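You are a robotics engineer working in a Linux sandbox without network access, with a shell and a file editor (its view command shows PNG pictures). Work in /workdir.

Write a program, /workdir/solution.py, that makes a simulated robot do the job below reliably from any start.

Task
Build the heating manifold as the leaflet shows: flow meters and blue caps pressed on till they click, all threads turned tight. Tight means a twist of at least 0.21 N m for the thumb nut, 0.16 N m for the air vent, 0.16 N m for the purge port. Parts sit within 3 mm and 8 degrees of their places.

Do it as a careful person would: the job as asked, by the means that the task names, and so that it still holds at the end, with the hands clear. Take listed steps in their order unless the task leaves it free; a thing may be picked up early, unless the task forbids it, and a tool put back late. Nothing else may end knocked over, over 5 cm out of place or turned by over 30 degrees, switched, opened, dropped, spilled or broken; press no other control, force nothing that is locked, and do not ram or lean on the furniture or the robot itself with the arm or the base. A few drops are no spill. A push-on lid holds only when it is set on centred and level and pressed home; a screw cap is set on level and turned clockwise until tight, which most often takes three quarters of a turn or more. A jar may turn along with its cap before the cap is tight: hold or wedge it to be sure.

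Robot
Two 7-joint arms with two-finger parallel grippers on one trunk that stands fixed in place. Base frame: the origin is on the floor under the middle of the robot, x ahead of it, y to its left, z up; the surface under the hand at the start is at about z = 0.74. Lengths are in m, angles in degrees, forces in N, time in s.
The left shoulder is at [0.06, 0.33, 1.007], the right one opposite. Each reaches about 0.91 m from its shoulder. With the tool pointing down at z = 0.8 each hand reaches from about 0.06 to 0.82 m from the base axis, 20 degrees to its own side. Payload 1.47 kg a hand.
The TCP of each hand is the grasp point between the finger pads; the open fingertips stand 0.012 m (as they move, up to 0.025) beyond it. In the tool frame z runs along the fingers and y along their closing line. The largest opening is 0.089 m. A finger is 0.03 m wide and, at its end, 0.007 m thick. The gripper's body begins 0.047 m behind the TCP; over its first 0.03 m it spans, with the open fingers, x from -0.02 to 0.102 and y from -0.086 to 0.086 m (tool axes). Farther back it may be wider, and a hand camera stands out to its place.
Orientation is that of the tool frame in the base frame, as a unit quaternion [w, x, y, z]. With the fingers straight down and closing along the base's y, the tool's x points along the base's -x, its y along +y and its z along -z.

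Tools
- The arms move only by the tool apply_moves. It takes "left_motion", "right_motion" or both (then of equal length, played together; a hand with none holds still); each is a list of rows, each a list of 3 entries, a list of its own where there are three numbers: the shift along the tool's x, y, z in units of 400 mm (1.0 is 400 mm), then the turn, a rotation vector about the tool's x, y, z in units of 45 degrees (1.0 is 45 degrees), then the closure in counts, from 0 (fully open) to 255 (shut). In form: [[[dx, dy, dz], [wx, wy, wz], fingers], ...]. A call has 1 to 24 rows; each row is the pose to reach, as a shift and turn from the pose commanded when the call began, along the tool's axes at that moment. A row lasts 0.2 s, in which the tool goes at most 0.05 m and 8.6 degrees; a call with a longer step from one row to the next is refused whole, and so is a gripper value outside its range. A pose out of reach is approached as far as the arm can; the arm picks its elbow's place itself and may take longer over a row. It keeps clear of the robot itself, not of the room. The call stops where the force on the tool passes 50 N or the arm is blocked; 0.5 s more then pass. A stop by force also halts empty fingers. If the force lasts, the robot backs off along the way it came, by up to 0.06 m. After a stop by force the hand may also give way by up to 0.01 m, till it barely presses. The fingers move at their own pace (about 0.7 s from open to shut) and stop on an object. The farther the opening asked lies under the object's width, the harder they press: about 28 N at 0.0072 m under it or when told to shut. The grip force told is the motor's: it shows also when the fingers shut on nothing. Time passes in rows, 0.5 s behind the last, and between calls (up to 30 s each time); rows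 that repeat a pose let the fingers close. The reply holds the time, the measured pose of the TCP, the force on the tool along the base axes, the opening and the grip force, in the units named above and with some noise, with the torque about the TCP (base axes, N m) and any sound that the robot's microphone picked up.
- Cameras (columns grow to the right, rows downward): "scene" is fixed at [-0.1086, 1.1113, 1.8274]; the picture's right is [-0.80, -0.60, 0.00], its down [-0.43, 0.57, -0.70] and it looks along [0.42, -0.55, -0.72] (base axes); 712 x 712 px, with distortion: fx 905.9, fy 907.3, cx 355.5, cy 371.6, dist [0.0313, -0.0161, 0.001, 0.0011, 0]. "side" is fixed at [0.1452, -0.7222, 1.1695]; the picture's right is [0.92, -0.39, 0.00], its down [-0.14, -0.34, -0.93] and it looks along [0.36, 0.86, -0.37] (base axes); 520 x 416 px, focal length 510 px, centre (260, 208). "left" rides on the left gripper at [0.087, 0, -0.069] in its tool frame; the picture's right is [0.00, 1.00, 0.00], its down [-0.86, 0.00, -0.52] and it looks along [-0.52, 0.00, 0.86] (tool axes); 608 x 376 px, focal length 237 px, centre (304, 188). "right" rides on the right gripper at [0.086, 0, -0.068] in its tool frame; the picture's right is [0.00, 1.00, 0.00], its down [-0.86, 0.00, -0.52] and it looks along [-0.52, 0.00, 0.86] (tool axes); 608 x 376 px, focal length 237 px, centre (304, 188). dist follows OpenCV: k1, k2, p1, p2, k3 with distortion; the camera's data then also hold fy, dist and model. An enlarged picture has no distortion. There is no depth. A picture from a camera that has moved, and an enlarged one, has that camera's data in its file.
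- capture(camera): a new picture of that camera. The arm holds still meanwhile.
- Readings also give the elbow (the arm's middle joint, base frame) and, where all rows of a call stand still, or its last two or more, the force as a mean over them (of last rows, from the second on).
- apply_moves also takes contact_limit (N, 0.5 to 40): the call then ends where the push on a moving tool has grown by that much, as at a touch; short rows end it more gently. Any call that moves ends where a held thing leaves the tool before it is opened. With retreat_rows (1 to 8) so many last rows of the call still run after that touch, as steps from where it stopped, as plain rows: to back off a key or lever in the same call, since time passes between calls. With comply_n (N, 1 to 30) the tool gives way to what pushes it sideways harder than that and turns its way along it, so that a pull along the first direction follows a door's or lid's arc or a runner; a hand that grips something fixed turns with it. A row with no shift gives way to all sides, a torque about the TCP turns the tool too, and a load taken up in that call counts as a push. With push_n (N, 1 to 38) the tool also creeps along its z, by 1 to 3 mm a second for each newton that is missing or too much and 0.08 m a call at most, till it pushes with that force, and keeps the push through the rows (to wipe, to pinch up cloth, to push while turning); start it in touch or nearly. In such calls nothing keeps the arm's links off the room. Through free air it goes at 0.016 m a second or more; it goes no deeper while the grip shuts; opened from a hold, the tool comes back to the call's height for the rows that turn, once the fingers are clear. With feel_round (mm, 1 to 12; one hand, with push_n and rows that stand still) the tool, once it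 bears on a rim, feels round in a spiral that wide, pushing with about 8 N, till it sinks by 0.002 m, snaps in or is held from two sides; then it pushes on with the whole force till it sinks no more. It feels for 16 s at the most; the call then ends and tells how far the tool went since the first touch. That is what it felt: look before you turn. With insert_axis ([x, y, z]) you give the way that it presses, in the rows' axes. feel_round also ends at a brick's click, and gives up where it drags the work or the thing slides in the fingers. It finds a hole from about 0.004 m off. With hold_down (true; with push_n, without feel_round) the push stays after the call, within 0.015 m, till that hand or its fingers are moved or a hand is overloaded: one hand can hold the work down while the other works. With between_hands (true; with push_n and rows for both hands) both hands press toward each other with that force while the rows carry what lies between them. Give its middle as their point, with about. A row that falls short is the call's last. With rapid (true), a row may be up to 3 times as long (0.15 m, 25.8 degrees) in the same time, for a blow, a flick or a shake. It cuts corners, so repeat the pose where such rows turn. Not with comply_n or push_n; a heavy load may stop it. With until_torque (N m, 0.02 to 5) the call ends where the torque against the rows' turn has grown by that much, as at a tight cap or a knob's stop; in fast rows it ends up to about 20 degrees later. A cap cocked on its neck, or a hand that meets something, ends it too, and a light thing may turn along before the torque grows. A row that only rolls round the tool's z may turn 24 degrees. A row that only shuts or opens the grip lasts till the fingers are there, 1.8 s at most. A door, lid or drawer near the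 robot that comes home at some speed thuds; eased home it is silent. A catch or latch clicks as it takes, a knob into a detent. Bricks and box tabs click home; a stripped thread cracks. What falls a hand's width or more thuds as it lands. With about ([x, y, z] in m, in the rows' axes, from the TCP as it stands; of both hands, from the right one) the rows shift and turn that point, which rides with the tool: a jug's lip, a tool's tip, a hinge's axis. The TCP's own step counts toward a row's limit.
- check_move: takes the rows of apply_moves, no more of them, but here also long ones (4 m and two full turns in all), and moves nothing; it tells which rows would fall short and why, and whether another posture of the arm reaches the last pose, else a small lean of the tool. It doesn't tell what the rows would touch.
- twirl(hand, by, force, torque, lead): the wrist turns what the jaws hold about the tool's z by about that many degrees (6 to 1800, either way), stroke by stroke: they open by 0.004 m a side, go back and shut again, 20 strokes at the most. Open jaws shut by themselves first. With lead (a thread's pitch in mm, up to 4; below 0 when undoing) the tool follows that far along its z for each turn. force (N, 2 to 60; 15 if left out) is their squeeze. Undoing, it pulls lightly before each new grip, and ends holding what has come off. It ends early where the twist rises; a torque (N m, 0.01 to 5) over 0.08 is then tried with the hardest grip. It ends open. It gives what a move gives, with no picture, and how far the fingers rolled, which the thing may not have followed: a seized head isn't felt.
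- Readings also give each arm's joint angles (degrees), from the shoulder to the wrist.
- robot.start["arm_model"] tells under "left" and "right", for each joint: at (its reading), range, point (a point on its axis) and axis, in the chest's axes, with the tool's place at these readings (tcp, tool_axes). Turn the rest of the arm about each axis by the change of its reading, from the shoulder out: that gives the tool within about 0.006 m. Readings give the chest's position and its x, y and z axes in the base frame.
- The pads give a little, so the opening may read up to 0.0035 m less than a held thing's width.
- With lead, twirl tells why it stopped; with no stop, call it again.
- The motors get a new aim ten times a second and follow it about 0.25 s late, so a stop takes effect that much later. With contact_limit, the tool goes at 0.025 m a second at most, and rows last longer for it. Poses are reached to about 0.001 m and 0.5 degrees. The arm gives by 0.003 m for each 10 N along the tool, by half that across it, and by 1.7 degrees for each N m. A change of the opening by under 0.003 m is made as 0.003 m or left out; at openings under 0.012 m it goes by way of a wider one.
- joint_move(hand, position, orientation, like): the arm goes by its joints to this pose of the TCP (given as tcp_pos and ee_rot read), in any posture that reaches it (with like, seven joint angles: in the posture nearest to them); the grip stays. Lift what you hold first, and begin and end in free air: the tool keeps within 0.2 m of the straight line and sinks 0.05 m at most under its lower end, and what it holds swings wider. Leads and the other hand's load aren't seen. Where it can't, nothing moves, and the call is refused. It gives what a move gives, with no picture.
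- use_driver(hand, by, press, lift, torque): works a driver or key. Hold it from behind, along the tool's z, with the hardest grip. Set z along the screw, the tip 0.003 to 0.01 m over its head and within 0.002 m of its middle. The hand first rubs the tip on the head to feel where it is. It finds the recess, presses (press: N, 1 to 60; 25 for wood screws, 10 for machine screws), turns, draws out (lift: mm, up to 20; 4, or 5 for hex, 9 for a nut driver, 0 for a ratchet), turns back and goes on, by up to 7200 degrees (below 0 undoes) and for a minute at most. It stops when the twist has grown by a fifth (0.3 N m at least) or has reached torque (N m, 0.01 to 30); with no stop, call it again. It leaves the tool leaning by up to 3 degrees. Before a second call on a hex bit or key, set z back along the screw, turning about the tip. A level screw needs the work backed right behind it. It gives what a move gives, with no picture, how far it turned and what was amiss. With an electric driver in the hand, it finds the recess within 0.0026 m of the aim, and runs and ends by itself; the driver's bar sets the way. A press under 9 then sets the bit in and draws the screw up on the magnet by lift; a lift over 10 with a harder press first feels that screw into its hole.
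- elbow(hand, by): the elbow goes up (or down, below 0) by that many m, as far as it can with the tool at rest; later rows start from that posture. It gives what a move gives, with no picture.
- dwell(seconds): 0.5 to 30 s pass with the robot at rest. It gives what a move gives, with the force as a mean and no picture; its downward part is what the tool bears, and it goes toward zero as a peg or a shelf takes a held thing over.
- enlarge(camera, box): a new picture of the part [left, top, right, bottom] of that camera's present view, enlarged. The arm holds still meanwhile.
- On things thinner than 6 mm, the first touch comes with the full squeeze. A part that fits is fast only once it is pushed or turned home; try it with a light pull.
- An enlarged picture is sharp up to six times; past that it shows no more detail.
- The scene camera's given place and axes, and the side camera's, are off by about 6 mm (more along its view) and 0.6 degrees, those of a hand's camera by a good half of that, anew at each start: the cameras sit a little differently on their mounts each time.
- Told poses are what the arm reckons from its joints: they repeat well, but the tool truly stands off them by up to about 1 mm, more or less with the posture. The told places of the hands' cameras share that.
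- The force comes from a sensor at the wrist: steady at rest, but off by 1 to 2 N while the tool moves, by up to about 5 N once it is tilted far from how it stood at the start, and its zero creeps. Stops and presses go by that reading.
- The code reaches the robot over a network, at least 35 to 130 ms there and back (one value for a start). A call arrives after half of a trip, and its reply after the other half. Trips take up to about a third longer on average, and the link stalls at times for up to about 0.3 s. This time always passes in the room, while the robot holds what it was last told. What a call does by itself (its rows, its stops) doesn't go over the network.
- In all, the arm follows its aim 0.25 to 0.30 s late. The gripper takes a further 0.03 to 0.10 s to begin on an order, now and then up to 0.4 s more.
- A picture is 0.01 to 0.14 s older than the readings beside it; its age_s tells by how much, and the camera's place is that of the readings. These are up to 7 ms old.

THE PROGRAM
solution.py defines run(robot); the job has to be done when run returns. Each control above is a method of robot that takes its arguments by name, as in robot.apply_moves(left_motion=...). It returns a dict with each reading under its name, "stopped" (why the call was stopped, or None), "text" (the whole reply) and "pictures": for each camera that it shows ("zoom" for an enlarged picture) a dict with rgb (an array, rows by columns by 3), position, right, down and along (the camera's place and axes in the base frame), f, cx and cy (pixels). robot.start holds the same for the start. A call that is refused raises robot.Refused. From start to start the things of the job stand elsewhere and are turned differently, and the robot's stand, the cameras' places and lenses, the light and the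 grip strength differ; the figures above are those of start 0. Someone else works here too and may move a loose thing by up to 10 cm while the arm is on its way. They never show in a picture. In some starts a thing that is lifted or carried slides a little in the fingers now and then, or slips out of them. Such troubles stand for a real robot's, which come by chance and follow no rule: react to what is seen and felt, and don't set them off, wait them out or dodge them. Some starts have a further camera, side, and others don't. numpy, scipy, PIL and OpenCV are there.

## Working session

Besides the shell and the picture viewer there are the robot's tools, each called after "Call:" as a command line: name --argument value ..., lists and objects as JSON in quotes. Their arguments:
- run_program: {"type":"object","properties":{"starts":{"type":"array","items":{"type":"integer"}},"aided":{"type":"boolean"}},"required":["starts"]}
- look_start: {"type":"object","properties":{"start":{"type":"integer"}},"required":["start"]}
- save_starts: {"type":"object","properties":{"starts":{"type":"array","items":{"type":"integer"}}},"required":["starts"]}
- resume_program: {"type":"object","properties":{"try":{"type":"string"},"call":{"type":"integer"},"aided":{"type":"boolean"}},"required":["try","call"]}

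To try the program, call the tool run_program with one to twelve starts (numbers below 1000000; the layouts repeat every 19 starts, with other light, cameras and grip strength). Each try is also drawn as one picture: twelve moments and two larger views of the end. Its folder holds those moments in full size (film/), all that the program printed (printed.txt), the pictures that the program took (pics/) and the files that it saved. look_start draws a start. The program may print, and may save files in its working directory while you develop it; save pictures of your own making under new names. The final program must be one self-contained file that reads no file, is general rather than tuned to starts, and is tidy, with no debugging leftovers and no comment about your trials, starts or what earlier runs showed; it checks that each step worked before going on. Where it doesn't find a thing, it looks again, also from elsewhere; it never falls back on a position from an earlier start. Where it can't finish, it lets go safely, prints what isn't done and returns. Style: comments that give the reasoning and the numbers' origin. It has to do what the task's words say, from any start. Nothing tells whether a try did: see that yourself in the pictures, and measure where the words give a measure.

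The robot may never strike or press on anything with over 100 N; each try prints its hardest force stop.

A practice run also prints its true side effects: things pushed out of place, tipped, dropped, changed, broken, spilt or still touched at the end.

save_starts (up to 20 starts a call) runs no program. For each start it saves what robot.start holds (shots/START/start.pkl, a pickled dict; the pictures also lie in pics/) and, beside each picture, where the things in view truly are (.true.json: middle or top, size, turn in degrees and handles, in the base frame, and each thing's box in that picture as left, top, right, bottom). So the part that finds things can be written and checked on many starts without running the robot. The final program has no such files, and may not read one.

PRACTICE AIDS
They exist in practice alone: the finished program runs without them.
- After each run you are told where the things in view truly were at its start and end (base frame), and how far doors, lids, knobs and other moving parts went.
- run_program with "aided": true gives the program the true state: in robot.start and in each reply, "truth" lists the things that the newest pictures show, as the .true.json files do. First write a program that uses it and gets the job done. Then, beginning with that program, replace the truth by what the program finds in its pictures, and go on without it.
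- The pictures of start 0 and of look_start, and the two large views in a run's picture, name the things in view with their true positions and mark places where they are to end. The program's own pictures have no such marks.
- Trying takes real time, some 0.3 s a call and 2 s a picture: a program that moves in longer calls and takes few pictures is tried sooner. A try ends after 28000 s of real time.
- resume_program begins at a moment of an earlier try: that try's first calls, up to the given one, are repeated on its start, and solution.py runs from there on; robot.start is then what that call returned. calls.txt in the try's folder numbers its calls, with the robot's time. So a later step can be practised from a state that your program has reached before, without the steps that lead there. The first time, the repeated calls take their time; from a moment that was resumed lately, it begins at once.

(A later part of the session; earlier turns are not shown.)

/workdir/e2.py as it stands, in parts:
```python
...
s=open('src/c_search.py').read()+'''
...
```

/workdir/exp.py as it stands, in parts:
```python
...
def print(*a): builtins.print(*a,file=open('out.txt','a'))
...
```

Call:
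run_program --starts '[124,125,126,127,128,129,130,131,132,133,134,135]'

```text
start 124: the program ran to its end; ended at 2775 s after 1250 calls; force stops 0; side effects: none; picture: runs/057_start124/film.png
truly, at the start (base frame, m): back plate middle [0.458, 0.157, 0.777], turned -90.0 degrees; supply bar middle [0.451, 0.372, 0.764], turned 0.0 degrees; return bar middle [0.496, -0.068, 0.764], turned -8.0 degrees; clamp strap middle [0.31, 0.215, 0.745], turned 151.0 degrees; clamp strap middle [0.293, 0.076, 0.745], turned -2.0 degrees; lock ring middle [0.626, 0.524, 0.746], turned 46.0 degrees; valve insert middle [0.286, -0.156, 0.754], turned 51.0 degrees; lock ring middle [0.656, 0.348, 0.746], turned 60.0 degrees; valve insert middle [0.357, -0.26, 0.754], turned -96.0 degrees; lock ring middle [0.392, 0.593, 0.746], turned 83.0 degrees; valve insert middle [0.385, -0.302, 0.754], turned 87.0 degrees; thumb nut middle [0.607, 0.107, 0.747], turned 155.0 degrees; thumb nut middle [0.65, 0.201, 0.747], turned -111.0 degrees; flow meter middle [0.286, 0.637, 0.749], turned -79.0 degrees; valve cap middle [0.662, -0.227, 0.756], turned -62.0 degrees; flow meter middle [0.536, 0.437, 0.749], turned 173.0 degrees
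truly, at the end (base frame, m): back plate middle [0.458, 0.157, 0.777], turned -90.0 degrees; supply bar middle [0.408, 0.167, 0.778], turned -90.0 degrees; return bar middle [0.507, 0.166, 0.778], turned -90.0 degrees; clamp strap middle [0.457, 0.28, 0.793], turned 90.0 degrees; clamp strap middle [0.457, 0.035, 0.793], turned 90.0 degrees; lock ring middle [0.415, 0.237, 0.816], turned 17.0 degrees; valve insert middle [0.499, 0.237, 0.804], turned 63.0 degrees; lock ring middle [0.416, 0.138, 0.816], turned -45.0 degrees; valve insert middle [0.499, 0.137, 0.804], turned -42.0 degrees; lock ring middle [0.415, 0.187, 0.816], turned -5.0 degrees; valve insert middle [0.499, 0.187, 0.804], turned 160.0 degrees; thumb nut middle [0.457, 0.279, 0.805], turned 109.0 degrees; thumb nut middle [0.458, 0.035, 0.805], turned -108.0 degrees; flow meter middle [0.415, 0.238, 0.819], turned -74.0 degrees; valve cap middle [0.5, 0.237, 0.809], turned -60.0 degrees; flow meter middle [0.415, 0.138, 0.819], turned 105.0 degrees
Looking again: the clamp strap is not where it was.
Looking again: the clamp strap could not be reached.
Looking again: the clamp strap could not be reached.
Looking again: the thumb nut slipped out of the left hand.
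Looking again: the flow meter slipped out of the left hand.
Looking again: the flow meter slipped out of the right hand.
Looking again: the purge port slipped out of the right hand.
The manifold is built.

start 125: the program ran to its end; ended at 2052 s after 982 calls; force stops 0; side effects: none; picture: runs/057_start125/film.png
truly, at the start (base frame, m): back plate middle [0.463, 0.272, 0.777], turned -93.0 degrees; supply bar middle [0.447, 0.478, 0.764], turned -1.0 degrees; return bar middle [0.43, 0.008, 0.764], turned -1.0 degrees; clamp strap middle [0.32, 0.277, 0.745], turned 26.0 degrees; clamp strap middle [0.312, 0.113, 0.745], turned -148.0 degrees; lock ring middle [0.348, 0.643, 0.746], turned 106.0 degrees; valve insert middle [0.274, 0.082, 0.754], turned 3.0 degrees; lock ring middle [0.592, 0.626, 0.746], turned -169.0 degrees; valve insert middle [0.586, -0.211, 0.754], turned 74.0 degrees; lock ring middle [0.407, 0.67, 0.746], turned 29.0 degrees; valve insert middle [0.5, -0.146, 0.754], turned -54.0 degrees; thumb nut middle [0.643, 0.322, 0.747], turned -3.0 degrees; thumb nut middle [0.672, -0.086, 0.747], turned 8.0 degrees; flow meter middle [0.663, 0.517, 0.749], turned 102.0 degrees; valve cap middle [0.324, -0.252, 0.756], turned 82.0 degrees; flow meter middle [0.345, 0.735, 0.749], turned -13.0 degrees
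truly, at the end (base frame, m): back plate middle [0.463, 0.272, 0.777], turned -93.0 degrees; supply bar middle [0.414, 0.284, 0.778], turned -93.0 degrees; return bar middle [0.514, 0.279, 0.778], turned -93.0 degrees; clamp strap middle [0.469, 0.394, 0.793], turned 88.0 degrees; clamp strap middle [0.458, 0.15, 0.793], turned -93.0 degrees; lock ring middle [0.421, 0.255, 0.816], turned -16.0 degrees; valve insert middle [0.51, 0.35, 0.804], turned 52.0 degrees; lock ring middle [0.422, 0.305, 0.816], turned 114.0 degrees; valve insert middle [0.504, 0.25, 0.804], turned 61.0 degrees; lock ring middle [0.425, 0.355, 0.816], turned -18.0 degrees; valve insert middle [0.507, 0.3, 0.804], turned -51.0 degrees; thumb nut middle [0.469, 0.394, 0.805], turned 29.0 degrees; thumb nut middle [0.457, 0.15, 0.805], turned 21.0 degrees; flow meter middle [0.423, 0.305, 0.819], turned -108.0 degrees; valve cap middle [0.507, 0.3, 0.809], turned 101.0 degrees; flow meter middle [0.425, 0.355, 0.819], turned -17.0 degrees
Looking again: the flow meter could not be reached.
The manifold is built.

start 126: the program ran to its end; ended at 2523 s after 1180 calls; force stops 0; side effects: none; picture: runs/057_start126/film.png
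truly, at the start (base frame, m): back plate middle [0.583, 0.268, 0.777], turned -84.0 degrees; supply bar middle [0.531, 0.489, 0.764], turned 0.0 degrees; return bar middle [0.587, -0.008, 0.764], turned 4.0 degrees; clamp strap middle [0.397, 0.33, 0.745], turned -2.0 degrees; clamp strap middle [0.41, 0.177, 0.745], turned -4.0 degrees; lock ring middle [0.787, 0.666, 0.746], turned -67.0 degrees; valve insert middle [0.56, 0.076, 0.754], turned 104.0 degrees; lock ring middle [0.451, 0.752, 0.746], turned 84.0 degrees; valve insert middle [0.587, -0.154, 0.754], turned -161.0 degrees; lock ring middle [0.67, 0.691, 0.746], turned -164.0 degrees; valve insert middle [0.388, -0.161, 0.754], turned -128.0 degrees; thumb nut middle [0.742, 0.116, 0.747], turned 14.0 degrees; thumb nut middle [0.733, 0.212, 0.747], turned 28.0 degrees; flow meter middle [0.609, 0.701, 0.749], turned -71.0 degrees; valve cap middle [0.73, -0.115, 0.756], turned -39.0 degrees; flow meter middle [0.538, 0.66, 0.749], turned -152.0 degrees
truly, at the end (base frame, m): back plate middle [0.583, 0.268, 0.777], turned -84.0 degrees; supply bar middle [0.533, 0.27, 0.778], turned -83.0 degrees; return bar middle [0.631, 0.282, 0.778], turned -84.0 degrees; clamp strap middle [0.597, 0.146, 0.793], turned -84.0 degrees; clamp strap middle [0.568, 0.388, 0.793], turned 97.0 degrees; lock ring middle [0.544, 0.242, 0.816], turned -120.0 degrees; valve insert middle [0.621, 0.302, 0.804], turned 133.0 degrees; lock ring middle [0.532, 0.341, 0.816], turned 46.0 degrees; valve insert middle [0.627, 0.252, 0.804], turned -122.0 degrees; lock ring middle [0.538, 0.292, 0.816], turned 84.0 degrees; valve insert middle [0.616, 0.351, 0.804], turned -71.0 degrees; thumb nut middle [0.596, 0.147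, 0.805], turned -5.0 degrees; thumb nut middle [0.569, 0.389, 0.805], turned 32.0 degrees; flow meter middle [0.532, 0.342, 0.819], turned -54.0 degrees; valve cap middle [0.621, 0.302, 0.809], turned -49.0 degrees; flow meter middle [0.538, 0.292, 0.819], turned 117.0 degrees
Looking again: the flow meter slipped out of the right hand.
Looking again: the flow meter slipped out of the left hand.
Looking again: the lock ring is not where it was.
Looking again: the air vent slipped out of the right hand.
The manifold is built.

start 127: the program ran to its end; ended at 2041 s after 951 calls; force stops 0; side effects: none; picture: runs/057_start127/film.png
truly, at the start (base frame, m): back plate middle [0.528, 0.286, 0.777], turned -89.0 degrees; supply bar middle [0.497, 0.544, 0.764], turned 4.0 degrees; return bar middle [0.501, 0.065, 0.764], turned -1.0 degrees; clamp strap middle [0.411, 0.335, 0.745], turned 3.0 degrees; clamp strap middle [0.338, 0.235, 0.745], turned -6.0 degrees; lock ring middle [0.39, 0.772, 0.746], turned 67.0 degrees; valve insert middle [0.417, 0.126, 0.754], turned 77.0 degrees; lock ring middle [0.623, 0.761, 0.746], turned -96.0 degrees; valve insert middle [0.404, 0.228, 0.754], turned -23.0 degrees; lock ring middle [0.721, 0.614, 0.746], turned -85.0 degrees; valve insert middle [0.337, -0.172, 0.754], turned 64.0 degrees; thumb nut middle [0.642, 0.399, 0.747], turned -95.0 degrees; thumb nut middle [0.696, 0.234, 0.747], turned -82.0 degrees; flow meter middle [0.369, 0.442, 0.749], turned -123.0 degrees; valve cap middle [0.539, -0.21, 0.756], turned 43.0 degrees; flow meter middle [0.456, 0.811, 0.749], turned -150.0 degrees
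truly, at the end (base frame, m): back plate middle [0.527, 0.286, 0.777], turned -89.0 degrees; supply bar middle [0.478, 0.295, 0.778], turned -89.0 degrees; return bar middle [0.577, 0.295, 0.778], turned -89.0 degrees; clamp strap middle [0.528, 0.163, 0.793], turned 91.0 degrees; clamp strap middle [0.526, 0.408, 0.793], turned 91.0 degrees; lock ring middle [0.484, 0.365, 0.816], turned 8.0 degrees; valve insert middle [0.569, 0.366, 0.804], turned 102.0 degrees; lock ring middle [0.485, 0.316, 0.816], turned -171.0 degrees; valve insert middle [0.569, 0.316, 0.804], turned -60.0 degrees; lock ring middle [0.486, 0.266, 0.816], turned -149.0 degrees; valve insert middle [0.57, 0.266, 0.804], turned 64.0 degrees; thumb nut middle [0.526, 0.408, 0.805], turned -108.0 degrees; thumb nut middle [0.529, 0.164, 0.805], turned -77.0 degrees; flow meter middle [0.486, 0.266, 0.819], turned 46.0 degrees; valve cap middle [0.57, 0.266, 0.809], turned 33.0 degrees; flow meter middle [0.485, 0.316, 0.819], turned 91.0 degrees
Looking again: the return bar slipped out of the left hand.
Looking again: the air vent has slid too far in the fingers.
The manifold is built.

start 128: the program ran to its end; ended at 2171 s after 991 calls; force stops 0; side effects: none; picture: runs/057_start128/film.png
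truly, at the start (base frame, m): back plate middle [0.444, 0.278, 0.777], turned -91.0 degrees; supply bar middle [0.399, 0.538, 0.764], turned 0.0 degrees; return bar middle [0.383, 0.039, 0.764], turned 0.0 degrees; clamp strap middle [0.294, 0.346, 0.745], turned -2.0 degrees; clamp strap middle [0.281, 0.153, 0.745], turned -42.0 degrees; lock ring middle [0.264, 0.71, 0.746], turned 43.0 degrees; valve insert middle [0.3, -0.132, 0.754], turned 30.0 degrees; lock ring middle [0.318, 0.722, 0.746], turned 29.0 degrees; valve insert middle [0.342, -0.228, 0.754], turned 2.0 degrees; lock ring middle [0.572, 0.76, 0.746], turned 3.0 degrees; valve insert middle [0.263, 0.233, 0.754], turned -72.0 degrees; thumb nut middle [0.536, 0.467, 0.747], turned -169.0 degrees; thumb nut middle [0.584, 0.333, 0.747], turned 132.0 degrees; flow meter middle [0.421, 0.699, 0.749], turned -156.0 degrees; valve cap middle [0.556, -0.194, 0.756], turned 126.0 degrees; flow meter middle [0.659, 0.605, 0.749], turned -43.0 degrees
truly, at the end (base frame, m): back plate middle [0.443, 0.278, 0.777], turned -91.0 degrees; supply bar middle [0.394, 0.287, 0.778], turned -91.0 degrees; return bar middle [0.494, 0.285, 0.778], turned -91.0 degrees; clamp strap middle [0.441, 0.155, 0.793], turned -91.0 degrees; clamp strap middle [0.446, 0.4, 0.793], turned -91.0 degrees; lock ring middle [0.402, 0.309, 0.816], turned -64.0 degrees; valve insert middle [0.487, 0.356, 0.804], turned 99.0 degrees; lock ring middle [0.403, 0.358, 0.816], turned -32.0 degrees; lock ring middle [0.401, 0.259, 0.816], turned -90.0 degrees; valve insert middle [0.486, 0.307, 0.804], turned -95.0 degrees; thumb nut middle [0.446, 0.4, 0.805], turned 176.0 degrees; thumb nut middle [0.441, 0.156, 0.805], turned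 18.0 degrees; flow meter middle [0.401, 0.258, 0.819], turned 14.0 degrees; valve cap middle [0.486, 0.306, 0.809], turned 124.0 degrees; flow meter middle [0.403, 0.358, 0.819], turned 44.0 degrees; valve cap middle [0.487, 0.356, 0.809], turned 10.0 degrees
The manifold is built.

start 129: the program ran to its end; ended at 1997 s after 932 calls; force stops 0; side effects: none; picture: runs/057_start129/film.png
truly, at the start (base frame, m): back plate middle [0.475, 0.312, 0.777], turned -87.0 degrees; supply bar middle [0.421, 0.517, 0.764], turned 1.0 degrees; return bar middle [0.437, 0.075, 0.764], turned 3.0 degrees; clamp strap middle [0.318, 0.365, 0.745], turned 11.0 degrees; clamp strap middle [0.332, 0.193, 0.745], turned 5.0 degrees; lock ring middle [0.321, 0.803, 0.746], turned 143.0 degrees; valve insert middle [0.666, -0.184, 0.754], turned -3.0 degrees; lock ring middle [0.339, 0.75, 0.746], turned -64.0 degrees; valve insert middle [0.471, 0.01, 0.754], turned 3.0 degrees; lock ring middle [0.453, 0.705, 0.746], turned 81.0 degrees; valve insert middle [0.285, -0.099, 0.754], turned -120.0 degrees; thumb nut middle [0.678, 0.392, 0.747], turned -134.0 degrees; thumb nut middle [0.605, 0.364, 0.747], turned -11.0 degrees; flow meter middle [0.393, 0.707, 0.749], turned -95.0 degrees; valve cap middle [0.493, -0.103, 0.756], turned -112.0 degrees; flow meter middle [0.622, 0.586, 0.749], turned -160.0 degrees
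truly, at the end (base frame, m): back plate middle [0.475, 0.312, 0.777], turned -87.0 degrees; supply bar middle [0.425, 0.319, 0.778], turned -87.0 degrees; return bar middle [0.524, 0.324, 0.778], turned -87.0 degrees; clamp strap middle [0.481, 0.19, 0.793], turned 93.0 degrees; clamp strap middle [0.467, 0.434, 0.793], turned 94.0 degrees; lock ring middle [0.432, 0.34, 0.816], turned 117.0 degrees; valve insert middle [0.518, 0.295, 0.804], turned -1.0 degrees; lock ring middle [0.434, 0.291, 0.816], turned -180.0 degrees; valve insert middle [0.515, 0.344, 0.804], turned 41.0 degrees; lock ring middle [0.429, 0.39, 0.816], turned 42.0 degrees; valve insert middle [0.512, 0.394, 0.804], turned -51.0 degrees; thumb nut middle [0.482, 0.19, 0.805], turned 112.0 degrees; thumb nut middle [0.468, 0.434, 0.805], turned -23.0 degrees; flow meter middle [0.428, 0.39, 0.819], turned 34.0 degrees; valve cap middle [0.512, 0.394, 0.809], turned 12.0 degrees; flow meter middle [0.434, 0.29, 0.819], turned 64.0 degrees
The manifold is built.

start 130: the program ran to its end; ended at 1974 s after 921 calls; force stops 0; side effects: none; picture: runs/057_start130/film.png
truly, at the start (base frame, m): back plate middle [0.512, 0.197, 0.777], turned -89.0 degrees; supply bar middle [0.536, 0.445, 0.764], turned 2.0 degrees; return bar middle [0.47, -0.047, 0.764], turned 2.0 degrees; clamp strap middle [0.367, 0.226, 0.745], turned -34.0 degrees; clamp strap middle [0.372, 0.095, 0.745], turned -16.0 degrees; lock ring middle [0.512, 0.703, 0.746], turned 147.0 degrees; valve insert middle [0.556, -0.221, 0.754], turned -174.0 degrees; lock ring middle [0.395, 0.676, 0.746], turned -98.0 degrees; valve insert middle [0.636, 0.093, 0.754], turned 46.0 degrees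; lock ring middle [0.33, 0.458, 0.746], turned -87.0 degrees; valve insert middle [0.426, -0.312, 0.754], turned -106.0 degrees; thumb nut middle [0.656, 0.554, 0.747], turned -174.0 degrees; thumb nut middle [0.636, 0.234, 0.747], turned 49.0 degrees; flow meter middle [0.445, 0.625, 0.749], turned -105.0 degrees; valve cap middle [0.453, -0.231, 0.756], turned -66.0 degrees; flow meter middle [0.37, 0.612, 0.749], turned 140.0 degrees
truly, at the end (base frame, m): back plate middle [0.511, 0.198, 0.777], turned -89.0 degrees; supply bar middle [0.461, 0.206, 0.778], turned -89.0 degrees; return bar middle [0.56, 0.207, 0.778], turned -89.0 degrees; clamp strap middle [0.514, 0.075, 0.793], turned -89.0 degrees; clamp strap middle [0.508, 0.32, 0.793], turned 91.0 degrees; lock ring middle [0.469, 0.227, 0.816], turned 58.0 degrees; valve insert middle [0.552, 0.228, 0.804], turned 176.0 degrees; lock ring middle [0.467, 0.277, 0.816], turned -156.0 degrees; valve insert middle [0.551, 0.278, 0.804], turned 41.0 degrees; lock ring middle [0.469, 0.177, 0.816], turned -160.0 degrees; valve insert middle [0.553, 0.178, 0.804], turned -42.0 degrees; thumb nut middle [0.513, 0.076, 0.805], turned 112.0 degrees; thumb nut middle [0.509, 0.32, 0.805], turned 36.0 degrees; flow meter middle [0.469, 0.177, 0.819], turned -15.0 degrees; valve cap middle [0.552, 0.278, 0.809], turned -55.0 degrees; flow meter middle [0.468, 0.227, 0.819], turned -29.0 degrees
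Looking again: the return bar is not where it was.
The manifold is built.

start 131: the program ran to its end; ended at 1922 s after 899 calls; force stops 0; side effects: none; picture: runs/057_start131/film.png
truly, at the start (base frame, m): back plate middle [0.422, 0.219, 0.777], turned -91.0 degrees; supply bar middle [0.401, 0.472, 0.764], turned 0.0 degrees; return bar middle [0.38, -0.007, 0.764], turned -3.0 degrees; clamp strap middle [0.26, 0.357, 0.745], turned -8.0 degrees; clamp strap middle [0.261, 0.188, 0.745], turned 170.0 degrees; lock ring middle [0.354, 0.727, 0.746], turned 114.0 degrees; valve insert middle [0.284, -0.182, 0.754], turned -103.0 degrees; lock ring middle [0.224, 0.638, 0.746], turned -143.0 degrees; valve insert middle [0.238, -0.156, 0.754], turned 88.0 degrees; lock ring middle [0.587, 0.634, 0.746], turned -170.0 degrees; valve insert middle [0.425, -0.157, 0.754], turned -41.0 degrees; thumb nut middle [0.623, 0.513, 0.747], turned -24.0 degrees; thumb nut middle [0.601, 0.427, 0.747], turned 37.0 degrees; flow meter middle [0.294, 0.647, 0.749], turned -164.0 degrees; valve cap middle [0.364, -0.282, 0.756], turned 10.0 degrees; flow meter middle [0.59, 0.281, 0.749], turned 42.0 degrees
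truly, at the end (base frame, m): back plate middle [0.422, 0.219, 0.777], turned -91.0 degrees; supply bar middle [0.373, 0.23, 0.778], turned -90.0 degrees; return bar middle [0.471, 0.227, 0.778], turned -90.0 degrees; clamp strap middle [0.42, 0.097, 0.793], turned 89.0 degrees; clamp strap middle [0.423, 0.341, 0.793], turned -90.0 degrees; lock ring middle [0.381, 0.201, 0.816], turned -21.0 degrees; valve insert middle [0.464, 0.248, 0.804], turned -68.0 degrees; lock ring middle [0.381, 0.301, 0.816], turned 165.0 degrees; valve insert middle [0.463, 0.198, 0.804], turned 98.0 degrees; lock ring middle [0.381, 0.251, 0.816], turned 116.0 degrees; valve insert middle [0.464, 0.298, 0.804], turned 10.0 degrees; thumb nut middle [0.423, 0.341, 0.805], turned -66.0 degrees; thumb nut middle [0.421, 0.097, 0.805], turned -67.0 degrees; flow meter middle [0.381, 0.301, 0.819], turned 0.0 degrees; valve cap middle [0.464, 0.198, 0.809], turned 54.0 degrees; flow meter middle [0.38, 0.201, 0.819], turned 52.0 degrees
Looking again: the clamp strap could not be reached.
The manifold is built.

start 132: the program ran to its end; ended at 2323 s after 1075 calls; force stops 0; side effects: none; picture: runs/057_start132/film.png
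truly, at the start (base frame, m): back plate middle [0.551, 0.254, 0.777], turned -89.0 degrees; supply bar middle [0.529, 0.489, 0.764], turned -2.0 degrees; return bar middle [0.607, 0.002, 0.764], turned -1.0 degrees; clamp strap middle [0.427, 0.334, 0.745], turned 10.0 degrees; clamp strap middle [0.428, 0.172, 0.745], turned 9.0 degrees; lock ring middle [0.726, 0.608, 0.746], turned 66.0 degrees; valve insert middle [0.381, 0.145, 0.754], turned 104.0 degrees; lock ring middle [0.815, 0.597, 0.746], turned -65.0 degrees; valve insert middle [0.393, 0.067, 0.754], turned -123.0 degrees; lock ring middle [0.679, 0.773, 0.746], turned -127.0 degrees; valve insert middle [0.617, -0.144, 0.754], turned 38.0 degrees; thumb nut middle [0.74, 0.279, 0.747], turned 48.0 degrees; thumb nut middle [0.674, 0.259, 0.747], turned 57.0 degrees; flow meter middle [0.483, 0.771, 0.749], turned -54.0 degrees; valve cap middle [0.712, -0.094, 0.756], turned -26.0 degrees; flow meter middle [0.562, 0.636, 0.749], turned -161.0 degrees
truly, at the end (base frame, m): back plate middle [0.55, 0.254, 0.777], turned -89.0 degrees; supply bar middle [0.5, 0.262, 0.778], turned -89.0 degrees; return bar middle [0.6, 0.263, 0.778], turned -89.0 degrees; clamp strap middle [0.551, 0.131, 0.793], turned 91.0 degrees; clamp strap middle [0.547, 0.375, 0.793], turned 91.0 degrees; lock ring middle [0.507, 0.332, 0.816], turned 40.0 degrees; valve insert middle [0.591, 0.333, 0.804], turned 125.0 degrees; lock ring middle [0.508, 0.233, 0.816], turned -62.0 degrees; valve insert middle [0.592, 0.284, 0.804], turned -138.0 degrees; lock ring middle [0.507, 0.283, 0.816], turned -168.0 degrees; valve insert middle [0.592, 0.233, 0.804], turned -39.0 degrees; thumb nut middle [0.552, 0.132, 0.805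], turned 49.0 degrees; thumb nut middle [0.548, 0.376, 0.805], turned 31.0 degrees; flow meter middle [0.507, 0.283, 0.819], turned -88.0 degrees; valve cap middle [0.593, 0.233, 0.809], turned -43.0 degrees; flow meter middle [0.508, 0.233, 0.819], turned 91.0 degrees
Looking again: the flow meter slipped out of the left hand.
Looking again: the air vent slipped out of the left hand.
The manifold is built.

start 133: the program ran to its end; ended at 2414 s after 1149 calls; force stops 0; side effects: none; picture: runs/057_start133/film.png
truly, at the start (base frame, m): back plate middle [0.452, 0.273, 0.777], turned -90.0 degrees; supply bar middle [0.451, 0.472, 0.764], turned 0.0 degrees; return bar middle [0.49, 0.0, 0.764], turned -1.0 degrees; clamp strap middle [0.322, 0.348, 0.745], turned -7.0 degrees; clamp strap middle [0.312, 0.21, 0.745], turned -9.0 degrees; lock ring middle [0.297, 0.681, 0.746], turned 53.0 degrees; valve insert middle [0.298, -0.233, 0.754], turned 32.0 degrees; lock ring middle [0.331, 0.738, 0.746], turned 57.0 degrees; valve insert middle [0.317, 0.072, 0.754], turned 54.0 degrees; lock ring middle [0.492, 0.654, 0.746], turned -175.0 degrees; valve insert middle [0.421, 0.086, 0.754], turned 44.0 degrees; thumb nut middle [0.607, 0.14, 0.747], turned 133.0 degrees; thumb nut middle [0.673, -0.105, 0.747], turned 84.0 degrees; flow meter middle [0.672, 0.619, 0.749], turned 134.0 degrees; valve cap middle [0.464, -0.29, 0.756], turned 177.0 degrees; flow meter middle [0.369, 0.663, 0.749], turned -164.0 degrees
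truly, at the end (base frame, m): back plate middle [0.452, 0.273, 0.777], turned -90.0 degrees; supply bar middle [0.403, 0.282, 0.778], turned -91.0 degrees; return bar middle [0.502, 0.281, 0.778], turned -90.0 degrees; clamp strap middle [0.451, 0.15, 0.793], turned -90.0 degrees; clamp strap middle [0.454, 0.395, 0.793], turned 90.0 degrees; lock ring middle [0.411, 0.304, 0.816], turned -54.0 degrees; valve insert middle [0.495, 0.302, 0.804], turned -156.0 degrees; lock ring middle [0.412, 0.353, 0.816], turned -4.0 degrees; valve insert middle [0.495, 0.352, 0.804], turned 103.0 degrees; lock ring middle [0.411, 0.253, 0.816], turned -177.0 degrees; valve insert middle [0.494, 0.252, 0.804], turned -139.0 degrees; thumb nut middle [0.453, 0.395, 0.805], turned 124.0 degrees; thumb nut middle [0.451, 0.151, 0.805], turned 85.0 degrees; flow meter middle [0.411, 0.353, 0.819], turned 55.0 degrees; valve cap middle [0.494, 0.252, 0.809], turned -171.0 degrees; flow meter middle [0.411, 0.303, 0.819], turned 30.0 degrees
Looking again: the lock ring slipped out of the left hand.
Looking again: the valve insert is not where it was.
Looking again: the valve insert slipped out of the left hand.
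The manifold is built.

start 134: the program ran to its end; ended at 1821 s after 846 calls; force stops 0; side effects: none; picture: runs/057_start134/film.png
truly, at the start (base frame, m): back plate middle [0.404, 0.171, 0.777], turned -94.0 degrees; supply bar middle [0.456, 0.398, 0.764], turned 0.0 degrees; return bar middle [0.398, -0.053, 0.764], turned 4.0 degrees; clamp strap middle [0.245, 0.327, 0.745], turned 167.0 degrees; clamp strap middle [0.254, 0.145, 0.745], turned -14.0 degrees; lock ring middle [0.632, 0.629, 0.746], turned -114.0 degrees; valve insert middle [0.506, -0.222, 0.754], turned 6.0 degrees; lock ring middle [0.232, 0.464, 0.746], turned -172.0 degrees; valve insert middle [0.595, 0.101, 0.754], turned -151.0 degrees; lock ring middle [0.399, 0.595, 0.746], turned -47.0 degrees; valve insert middle [0.262, -0.206, 0.754], turned 130.0 degrees; thumb nut middle [0.567, 0.182, 0.747], turned 62.0 degrees; thumb nut middle [0.565, 0.294, 0.747], turned -155.0 degrees; flow meter middle [0.646, 0.488, 0.749], turned -140.0 degrees; valve cap middle [0.58, -0.139, 0.756], turned -165.0 degrees; flow meter middle [0.285, 0.634, 0.749], turned -85.0 degrees
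truly, at the end (base frame, m): back plate middle [0.404, 0.171, 0.777], turned -94.0 degrees; supply bar middle [0.355, 0.184, 0.778], turned -94.0 degrees; return bar middle [0.454, 0.176, 0.778], turned -94.0 degrees; clamp strap middle [0.395, 0.05, 0.793], turned 86.0 degrees; clamp strap middle [0.413, 0.292, 0.793], turned 86.0 degrees; lock ring middle [0.368, 0.254, 0.816], turned -162.0 degrees; valve insert middle [0.448, 0.197, 0.804], turned 44.0 degrees; lock ring middle [0.36, 0.155, 0.816], turned 107.0 degrees; valve insert middle [0.451, 0.247, 0.804], turned -88.0 degrees; lock ring middle [0.365, 0.205, 0.816], turned -171.0 degrees; valve insert middle [0.444, 0.147, 0.804], turned 131.0 degrees; thumb nut middle [0.413, 0.293, 0.805], turned 45.0 degrees; thumb nut middle [0.394, 0.049, 0.805], turned 138.0 degrees; flow meter middle [0.364, 0.205, 0.819], turned -4.0 degrees; valve cap middle [0.444, 0.147, 0.809], turned -167.0 degrees; flow meter middle [0.368, 0.254, 0.819], turned -20.0 degrees
Looking again: the purge port slipped out of the right hand.
The manifold is built.

start 135: the program ran to its end; ended at 2225 s after 1010 calls; force stops 0; side effects: none; picture: runs/057_start135/film.png
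truly, at the start (base frame, m): back plate middle [0.48, 0.091, 0.777], turned -90.0 degrees; supply bar middle [0.451, 0.323, 0.764], turned 0.0 degrees; return bar middle [0.441, -0.145, 0.764], turned -8.0 degrees; clamp strap middle [0.337, 0.205, 0.745], turned 146.0 degrees; clamp strap middle [0.317, 0.066, 0.745], turned 162.0 degrees; lock ring middle [0.423, 0.544, 0.746], turned -87.0 degrees; valve insert middle [0.676, -0.275, 0.754], turned 101.0 degrees; lock ring middle [0.438, 0.622, 0.746], turned 123.0 degrees; valve insert middle [0.295, -0.029, 0.754], turned -171.0 degrees; lock ring middle [0.374, 0.508, 0.746], turned 117.0 degrees; valve insert middle [0.385, -0.373, 0.754], turned -40.0 degrees; thumb nut middle [0.602, 0.121, 0.747], turned -162.0 degrees; thumb nut middle [0.646, -0.193, 0.747], turned 150.0 degrees; flow meter middle [0.464, 0.482, 0.749], turned -28.0 degrees; valve cap middle [0.287, -0.36, 0.756], turned -71.0 degrees; flow meter middle [0.592, 0.393, 0.749], turned -1.0 degrees
truly, at the end (base frame, m): back plate middle [0.48, 0.092, 0.777], turned -90.0 degrees; supply bar middle [0.43, 0.101, 0.778], turned -90.0 degrees; return bar middle [0.529, 0.101, 0.778], turned -90.0 degrees; clamp strap middle [0.48, -0.031, 0.793], turned 90.0 degrees; clamp strap middle [0.479, 0.213, 0.793], turned -90.0 degrees; lock ring middle [0.438, 0.122, 0.816], turned -163.0 degrees; valve insert middle [0.522, 0.072, 0.804], turned 161.0 degrees; lock ring middle [0.438, 0.072, 0.816], turned 32.0 degrees; valve insert middle [0.522, 0.172, 0.804], turned -116.0 degrees; lock ring middle [0.436, 0.172, 0.816], turned 59.0 degrees; valve insert middle [0.522, 0.122, 0.804], turned 27.0 degrees; thumb nut middle [0.479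, 0.214, 0.805], turned 169.0 degrees; thumb nut middle [0.48, -0.03, 0.805], turned -167.0 degrees; flow meter middle [0.438, 0.072, 0.819], turned 52.0 degrees; valve cap middle [0.522, 0.072, 0.809], turned -12.0 degrees; flow meter middle [0.437, 0.172, 0.819], turned -120.0 degrees
Looking again: the return bar slipped out of the left hand.
Looking again: the clamp strap is not where it was.
Looking again: the thumb nut slipped out of the right hand.
The manifold is built.
```

```bash
cd /workdir && md5sum solution.py final_v2.py; ls runs/057_start124 runs/057_start124/film; ls runs/057_start124/pics | tail -8; cat > chk57.py <<'EOF'
import glob,sys
from PIL import Image, ImageDraw
runs=sorted(glob.glob('runs/057_*'))
W,H=500,310
for part in (0,1):
    im=Image.new('RGB',(W*3,H*2))
    for i,r in enumerate(runs[part*6:part*6+6]):
        p=sorted(glob.glob(r+'/pics/*_zoom.png'),key=lambda s:int(s.split('/')[-1].split('_')[0]))[-1]
        a=Image.open(p).convert('RGB').resize((W,H)); ImageDraw.Draw(a).text((5,5),r[5:]+' '+p.split('/')[-1],fill=(255,0,0))
        im.paste(a,(i%3*W,i//3*H))
    im.save('v/end%d.png'%part)
EOF
python3 chk57.py
```

```text
d89faaed8ec2c7be1c13fc5c27217af9  solution.py
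d89faaed8ec2c7be1c13fc5c27217af9  final_v2.py
runs/057_start124:
calls.txt
film
film.png
pics
printed.txt
solution.py

runs/057_start124/film:
00_0s.png
01_52s.png
02_113s.png
03_196s.png
04_352s.png
05_563s.png
06_961s.png
07_1209s.png
08_1487s.png
09_1830s.png
10_2258s.png
11_2775s.png
965_zoom.json
965_zoom.png
988_zoom.json
988_zoom.png
991_zoom.json
991_zoom.png
996_zoom.json
996_zoom.png
```

View /workdir/v/end0.png

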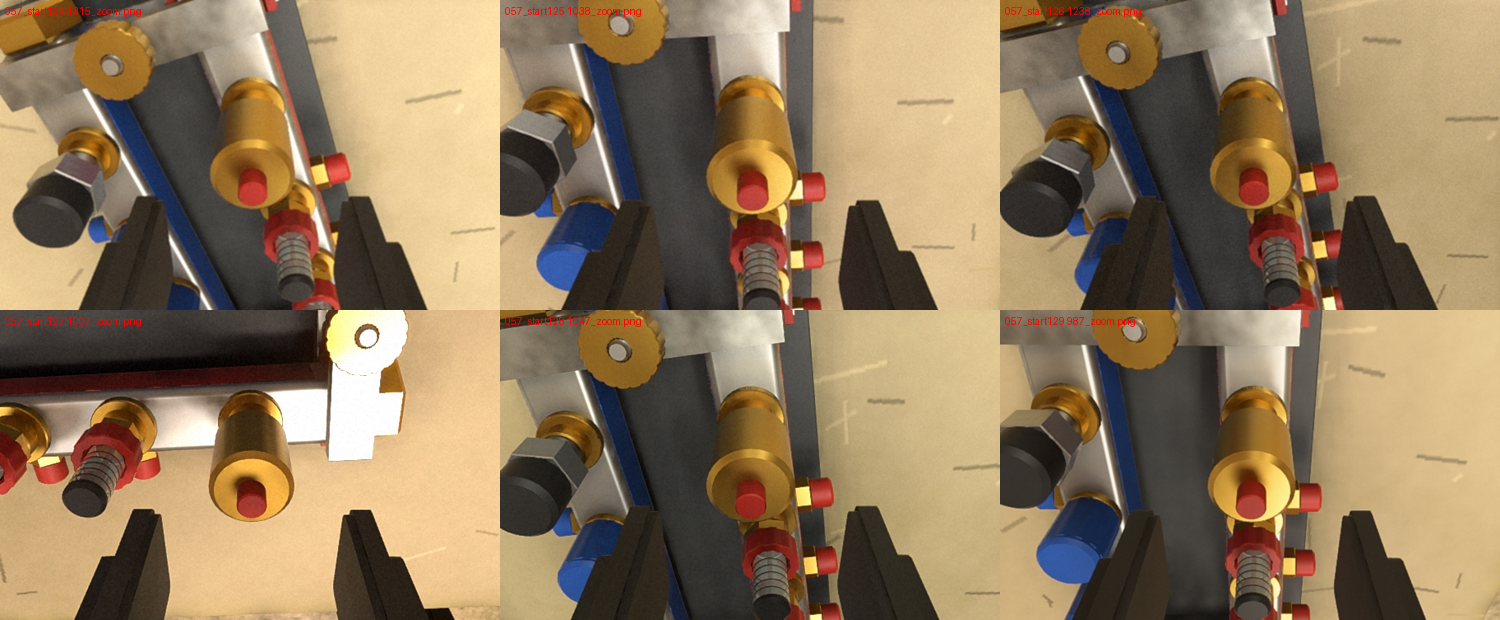

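View /workdir/v/end1.png

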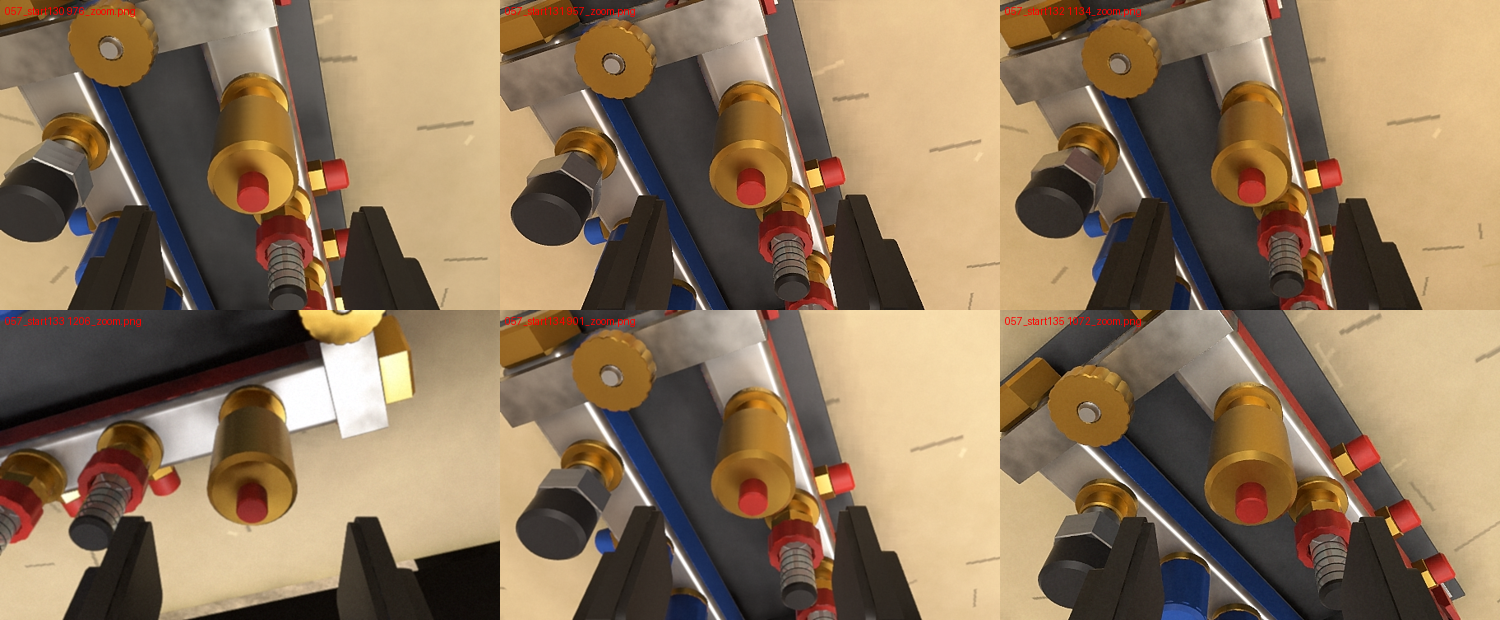

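View /workdir/runs/057_start124/film.png

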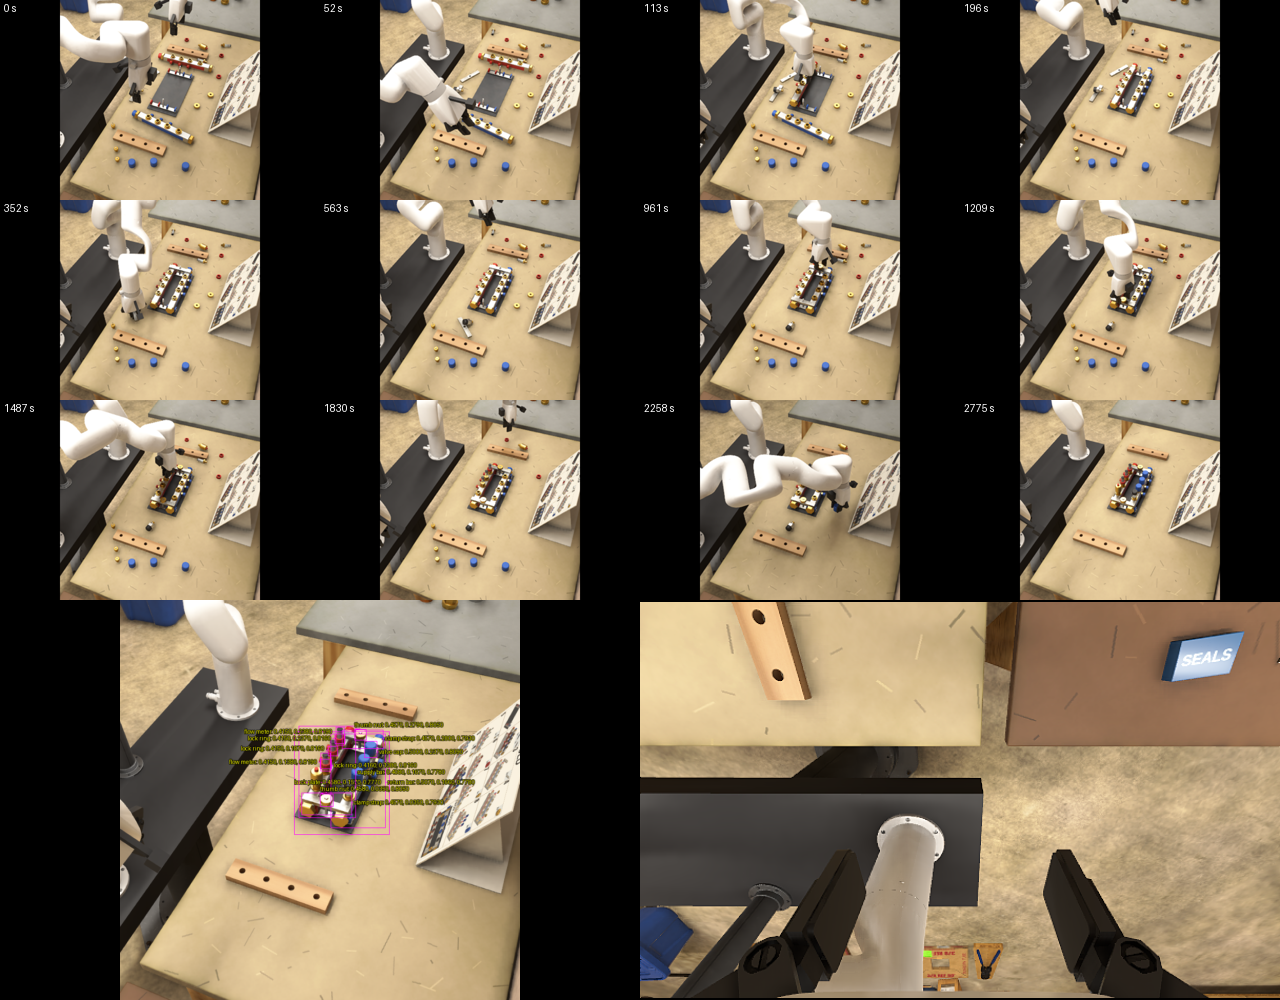

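```bash
cd /workdir && cat > chk57b.py <<'EOF'
import glob,json,re
import numpy as np
from PIL import Image, ImageDraw
runs=sorted(glob.glob('runs/057_*'))
im=Image.new('RGB',(400*4,400*3))
for i,r in enumerate(runs):
    a=Image.open(sorted(glob.glob(r+'/film/*.png'))[-1]).convert('RGB')
    s=a.size[0]/712
    a=a.crop([int(v*s) for v in (130,90,610,570)]).resize((400,400),Image.LANCZOS); ImageDraw.Draw(a).text((5,5),r[5:],fill=(255,0,0))
    im.paste(a,(i%4*400,i//4*400))
im.save('v/end2.png')
EOF
python3 chk57b.py; grep -n twirl runs/057_start127/calls.txt | cut -c1-220; grep -n twirl runs/057_start133/calls.txt | cut -c1-220
```

```text
212:212 421.7 s twirl
214:214 484.8 s twirl
216:216 521.6 s twirl
240:240 604.8 s twirl
242:242 666.2 s twirl
244:244 703.2 s twirl
811:811 1657.6 s twirl
813:813 1704.0 s twirl
943:943 1983.8 s twirl
945:945 2030.2 s twirl
177:177 324.8 s twirl
179:179 388.4 s twirl
181:181 426.7 s twirl
210:210 529.0 s twirl
212:212 591.0 s twirl
214:214 627.7 s twirl
1043:1043 2111.9 s twirl
1045:1045 2149.5 s twirl
1140:1140 2354.1 s twirl
1142:1142 2401.1 s twirl
```

View /workdir/v/end2.png

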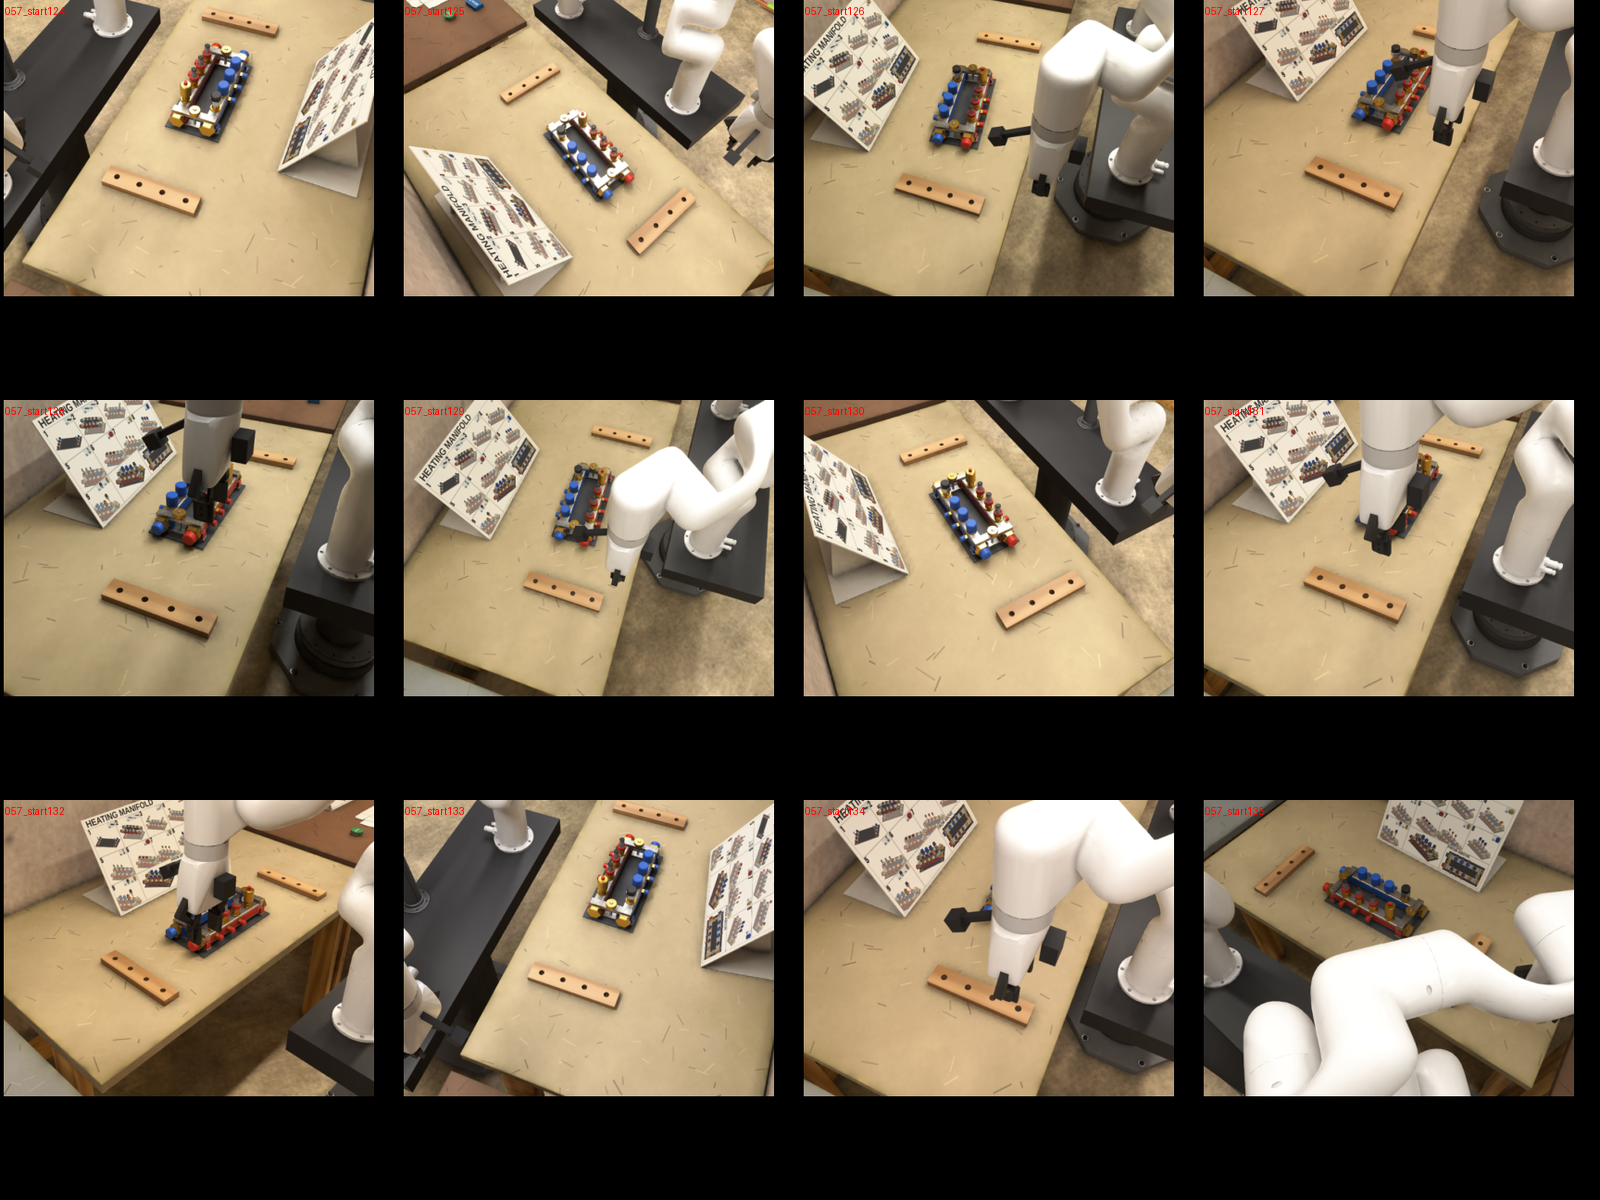

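```bash
cd /workdir && sed -n '813,822p' runs/057_start127/calls.txt; sed -n '1045,1052p' runs/057_start133/calls.txt; cat > chk57c.py <<'EOF'
import glob
from PIL import Image, ImageDraw
im=Image.new('RGB',(500*4,310*2))
for j,(r,n) in enumerate((('127',813),('133',1045))):
    L=[l.split() for l in open('runs/057_start%s/calls.txt'%r)]
    ps=sorted(glob.glob('runs/057_start%s/pics/*_zoom.png'%r),key=lambda s:int(s.split('/')[-1].split('_')[0]))
    print(r,len(L),[p.split('/')[-1][:-9] for p in ps[-24:]])
    last=int(ps[-1].split('/')[-1].split('_')[0]); 
    c=[p for p in ps if int(p.split('/')[-1].split('_')[0])>n+35][:4]
    for i,p in enumerate(c):
        a=Image.open(p).convert('RGB').resize((500,310)); ImageDraw.Draw(a).text((5,5),r+' '+p.split('/')[-1],fill=(255,0,0)); im.paste(a,(i*500,j*310))
im.save('v/end3.png')
EOF
python3 chk57c.py
```

```text
813 1704.0 s twirl
814 1705.3 s apply_moves
815 1706.5 s apply_moves
816 1706.6 s enlarge
817 1718.5 s apply_moves
818 1719.4 s apply_moves
819 1720.6 s apply_moves
820 1720.7 s enlarge
821 1721.9 s apply_moves
822 1724.2 s apply_moves
1045 2149.5 s twirl
1046 2150.5 s apply_moves
1047 2151.7 s apply_moves
1048 2151.7 s enlarge
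1049 2164.9 s apply_moves
1050 2166.1 s apply_moves
1051 2166.1 s enlarge
1052 2167.2 s apply_moves
127 951 ['876', '881', '885', '897', '900', '903', '907', '912', '916', '930', '934', '939', '948', '952', '955', '958', '962', '965', '968', '971', '977', '982', '986', '1007']
133 1149 ['1045', '1051', '1056', '1061', '1073', '1079', '1084', '1088', '1107', '1110', '1115', '1119', '1127', '1130', '1133', '1139', '1145', '1149', '1160', '1173', '1176', '1181', '1185', '1206']
```

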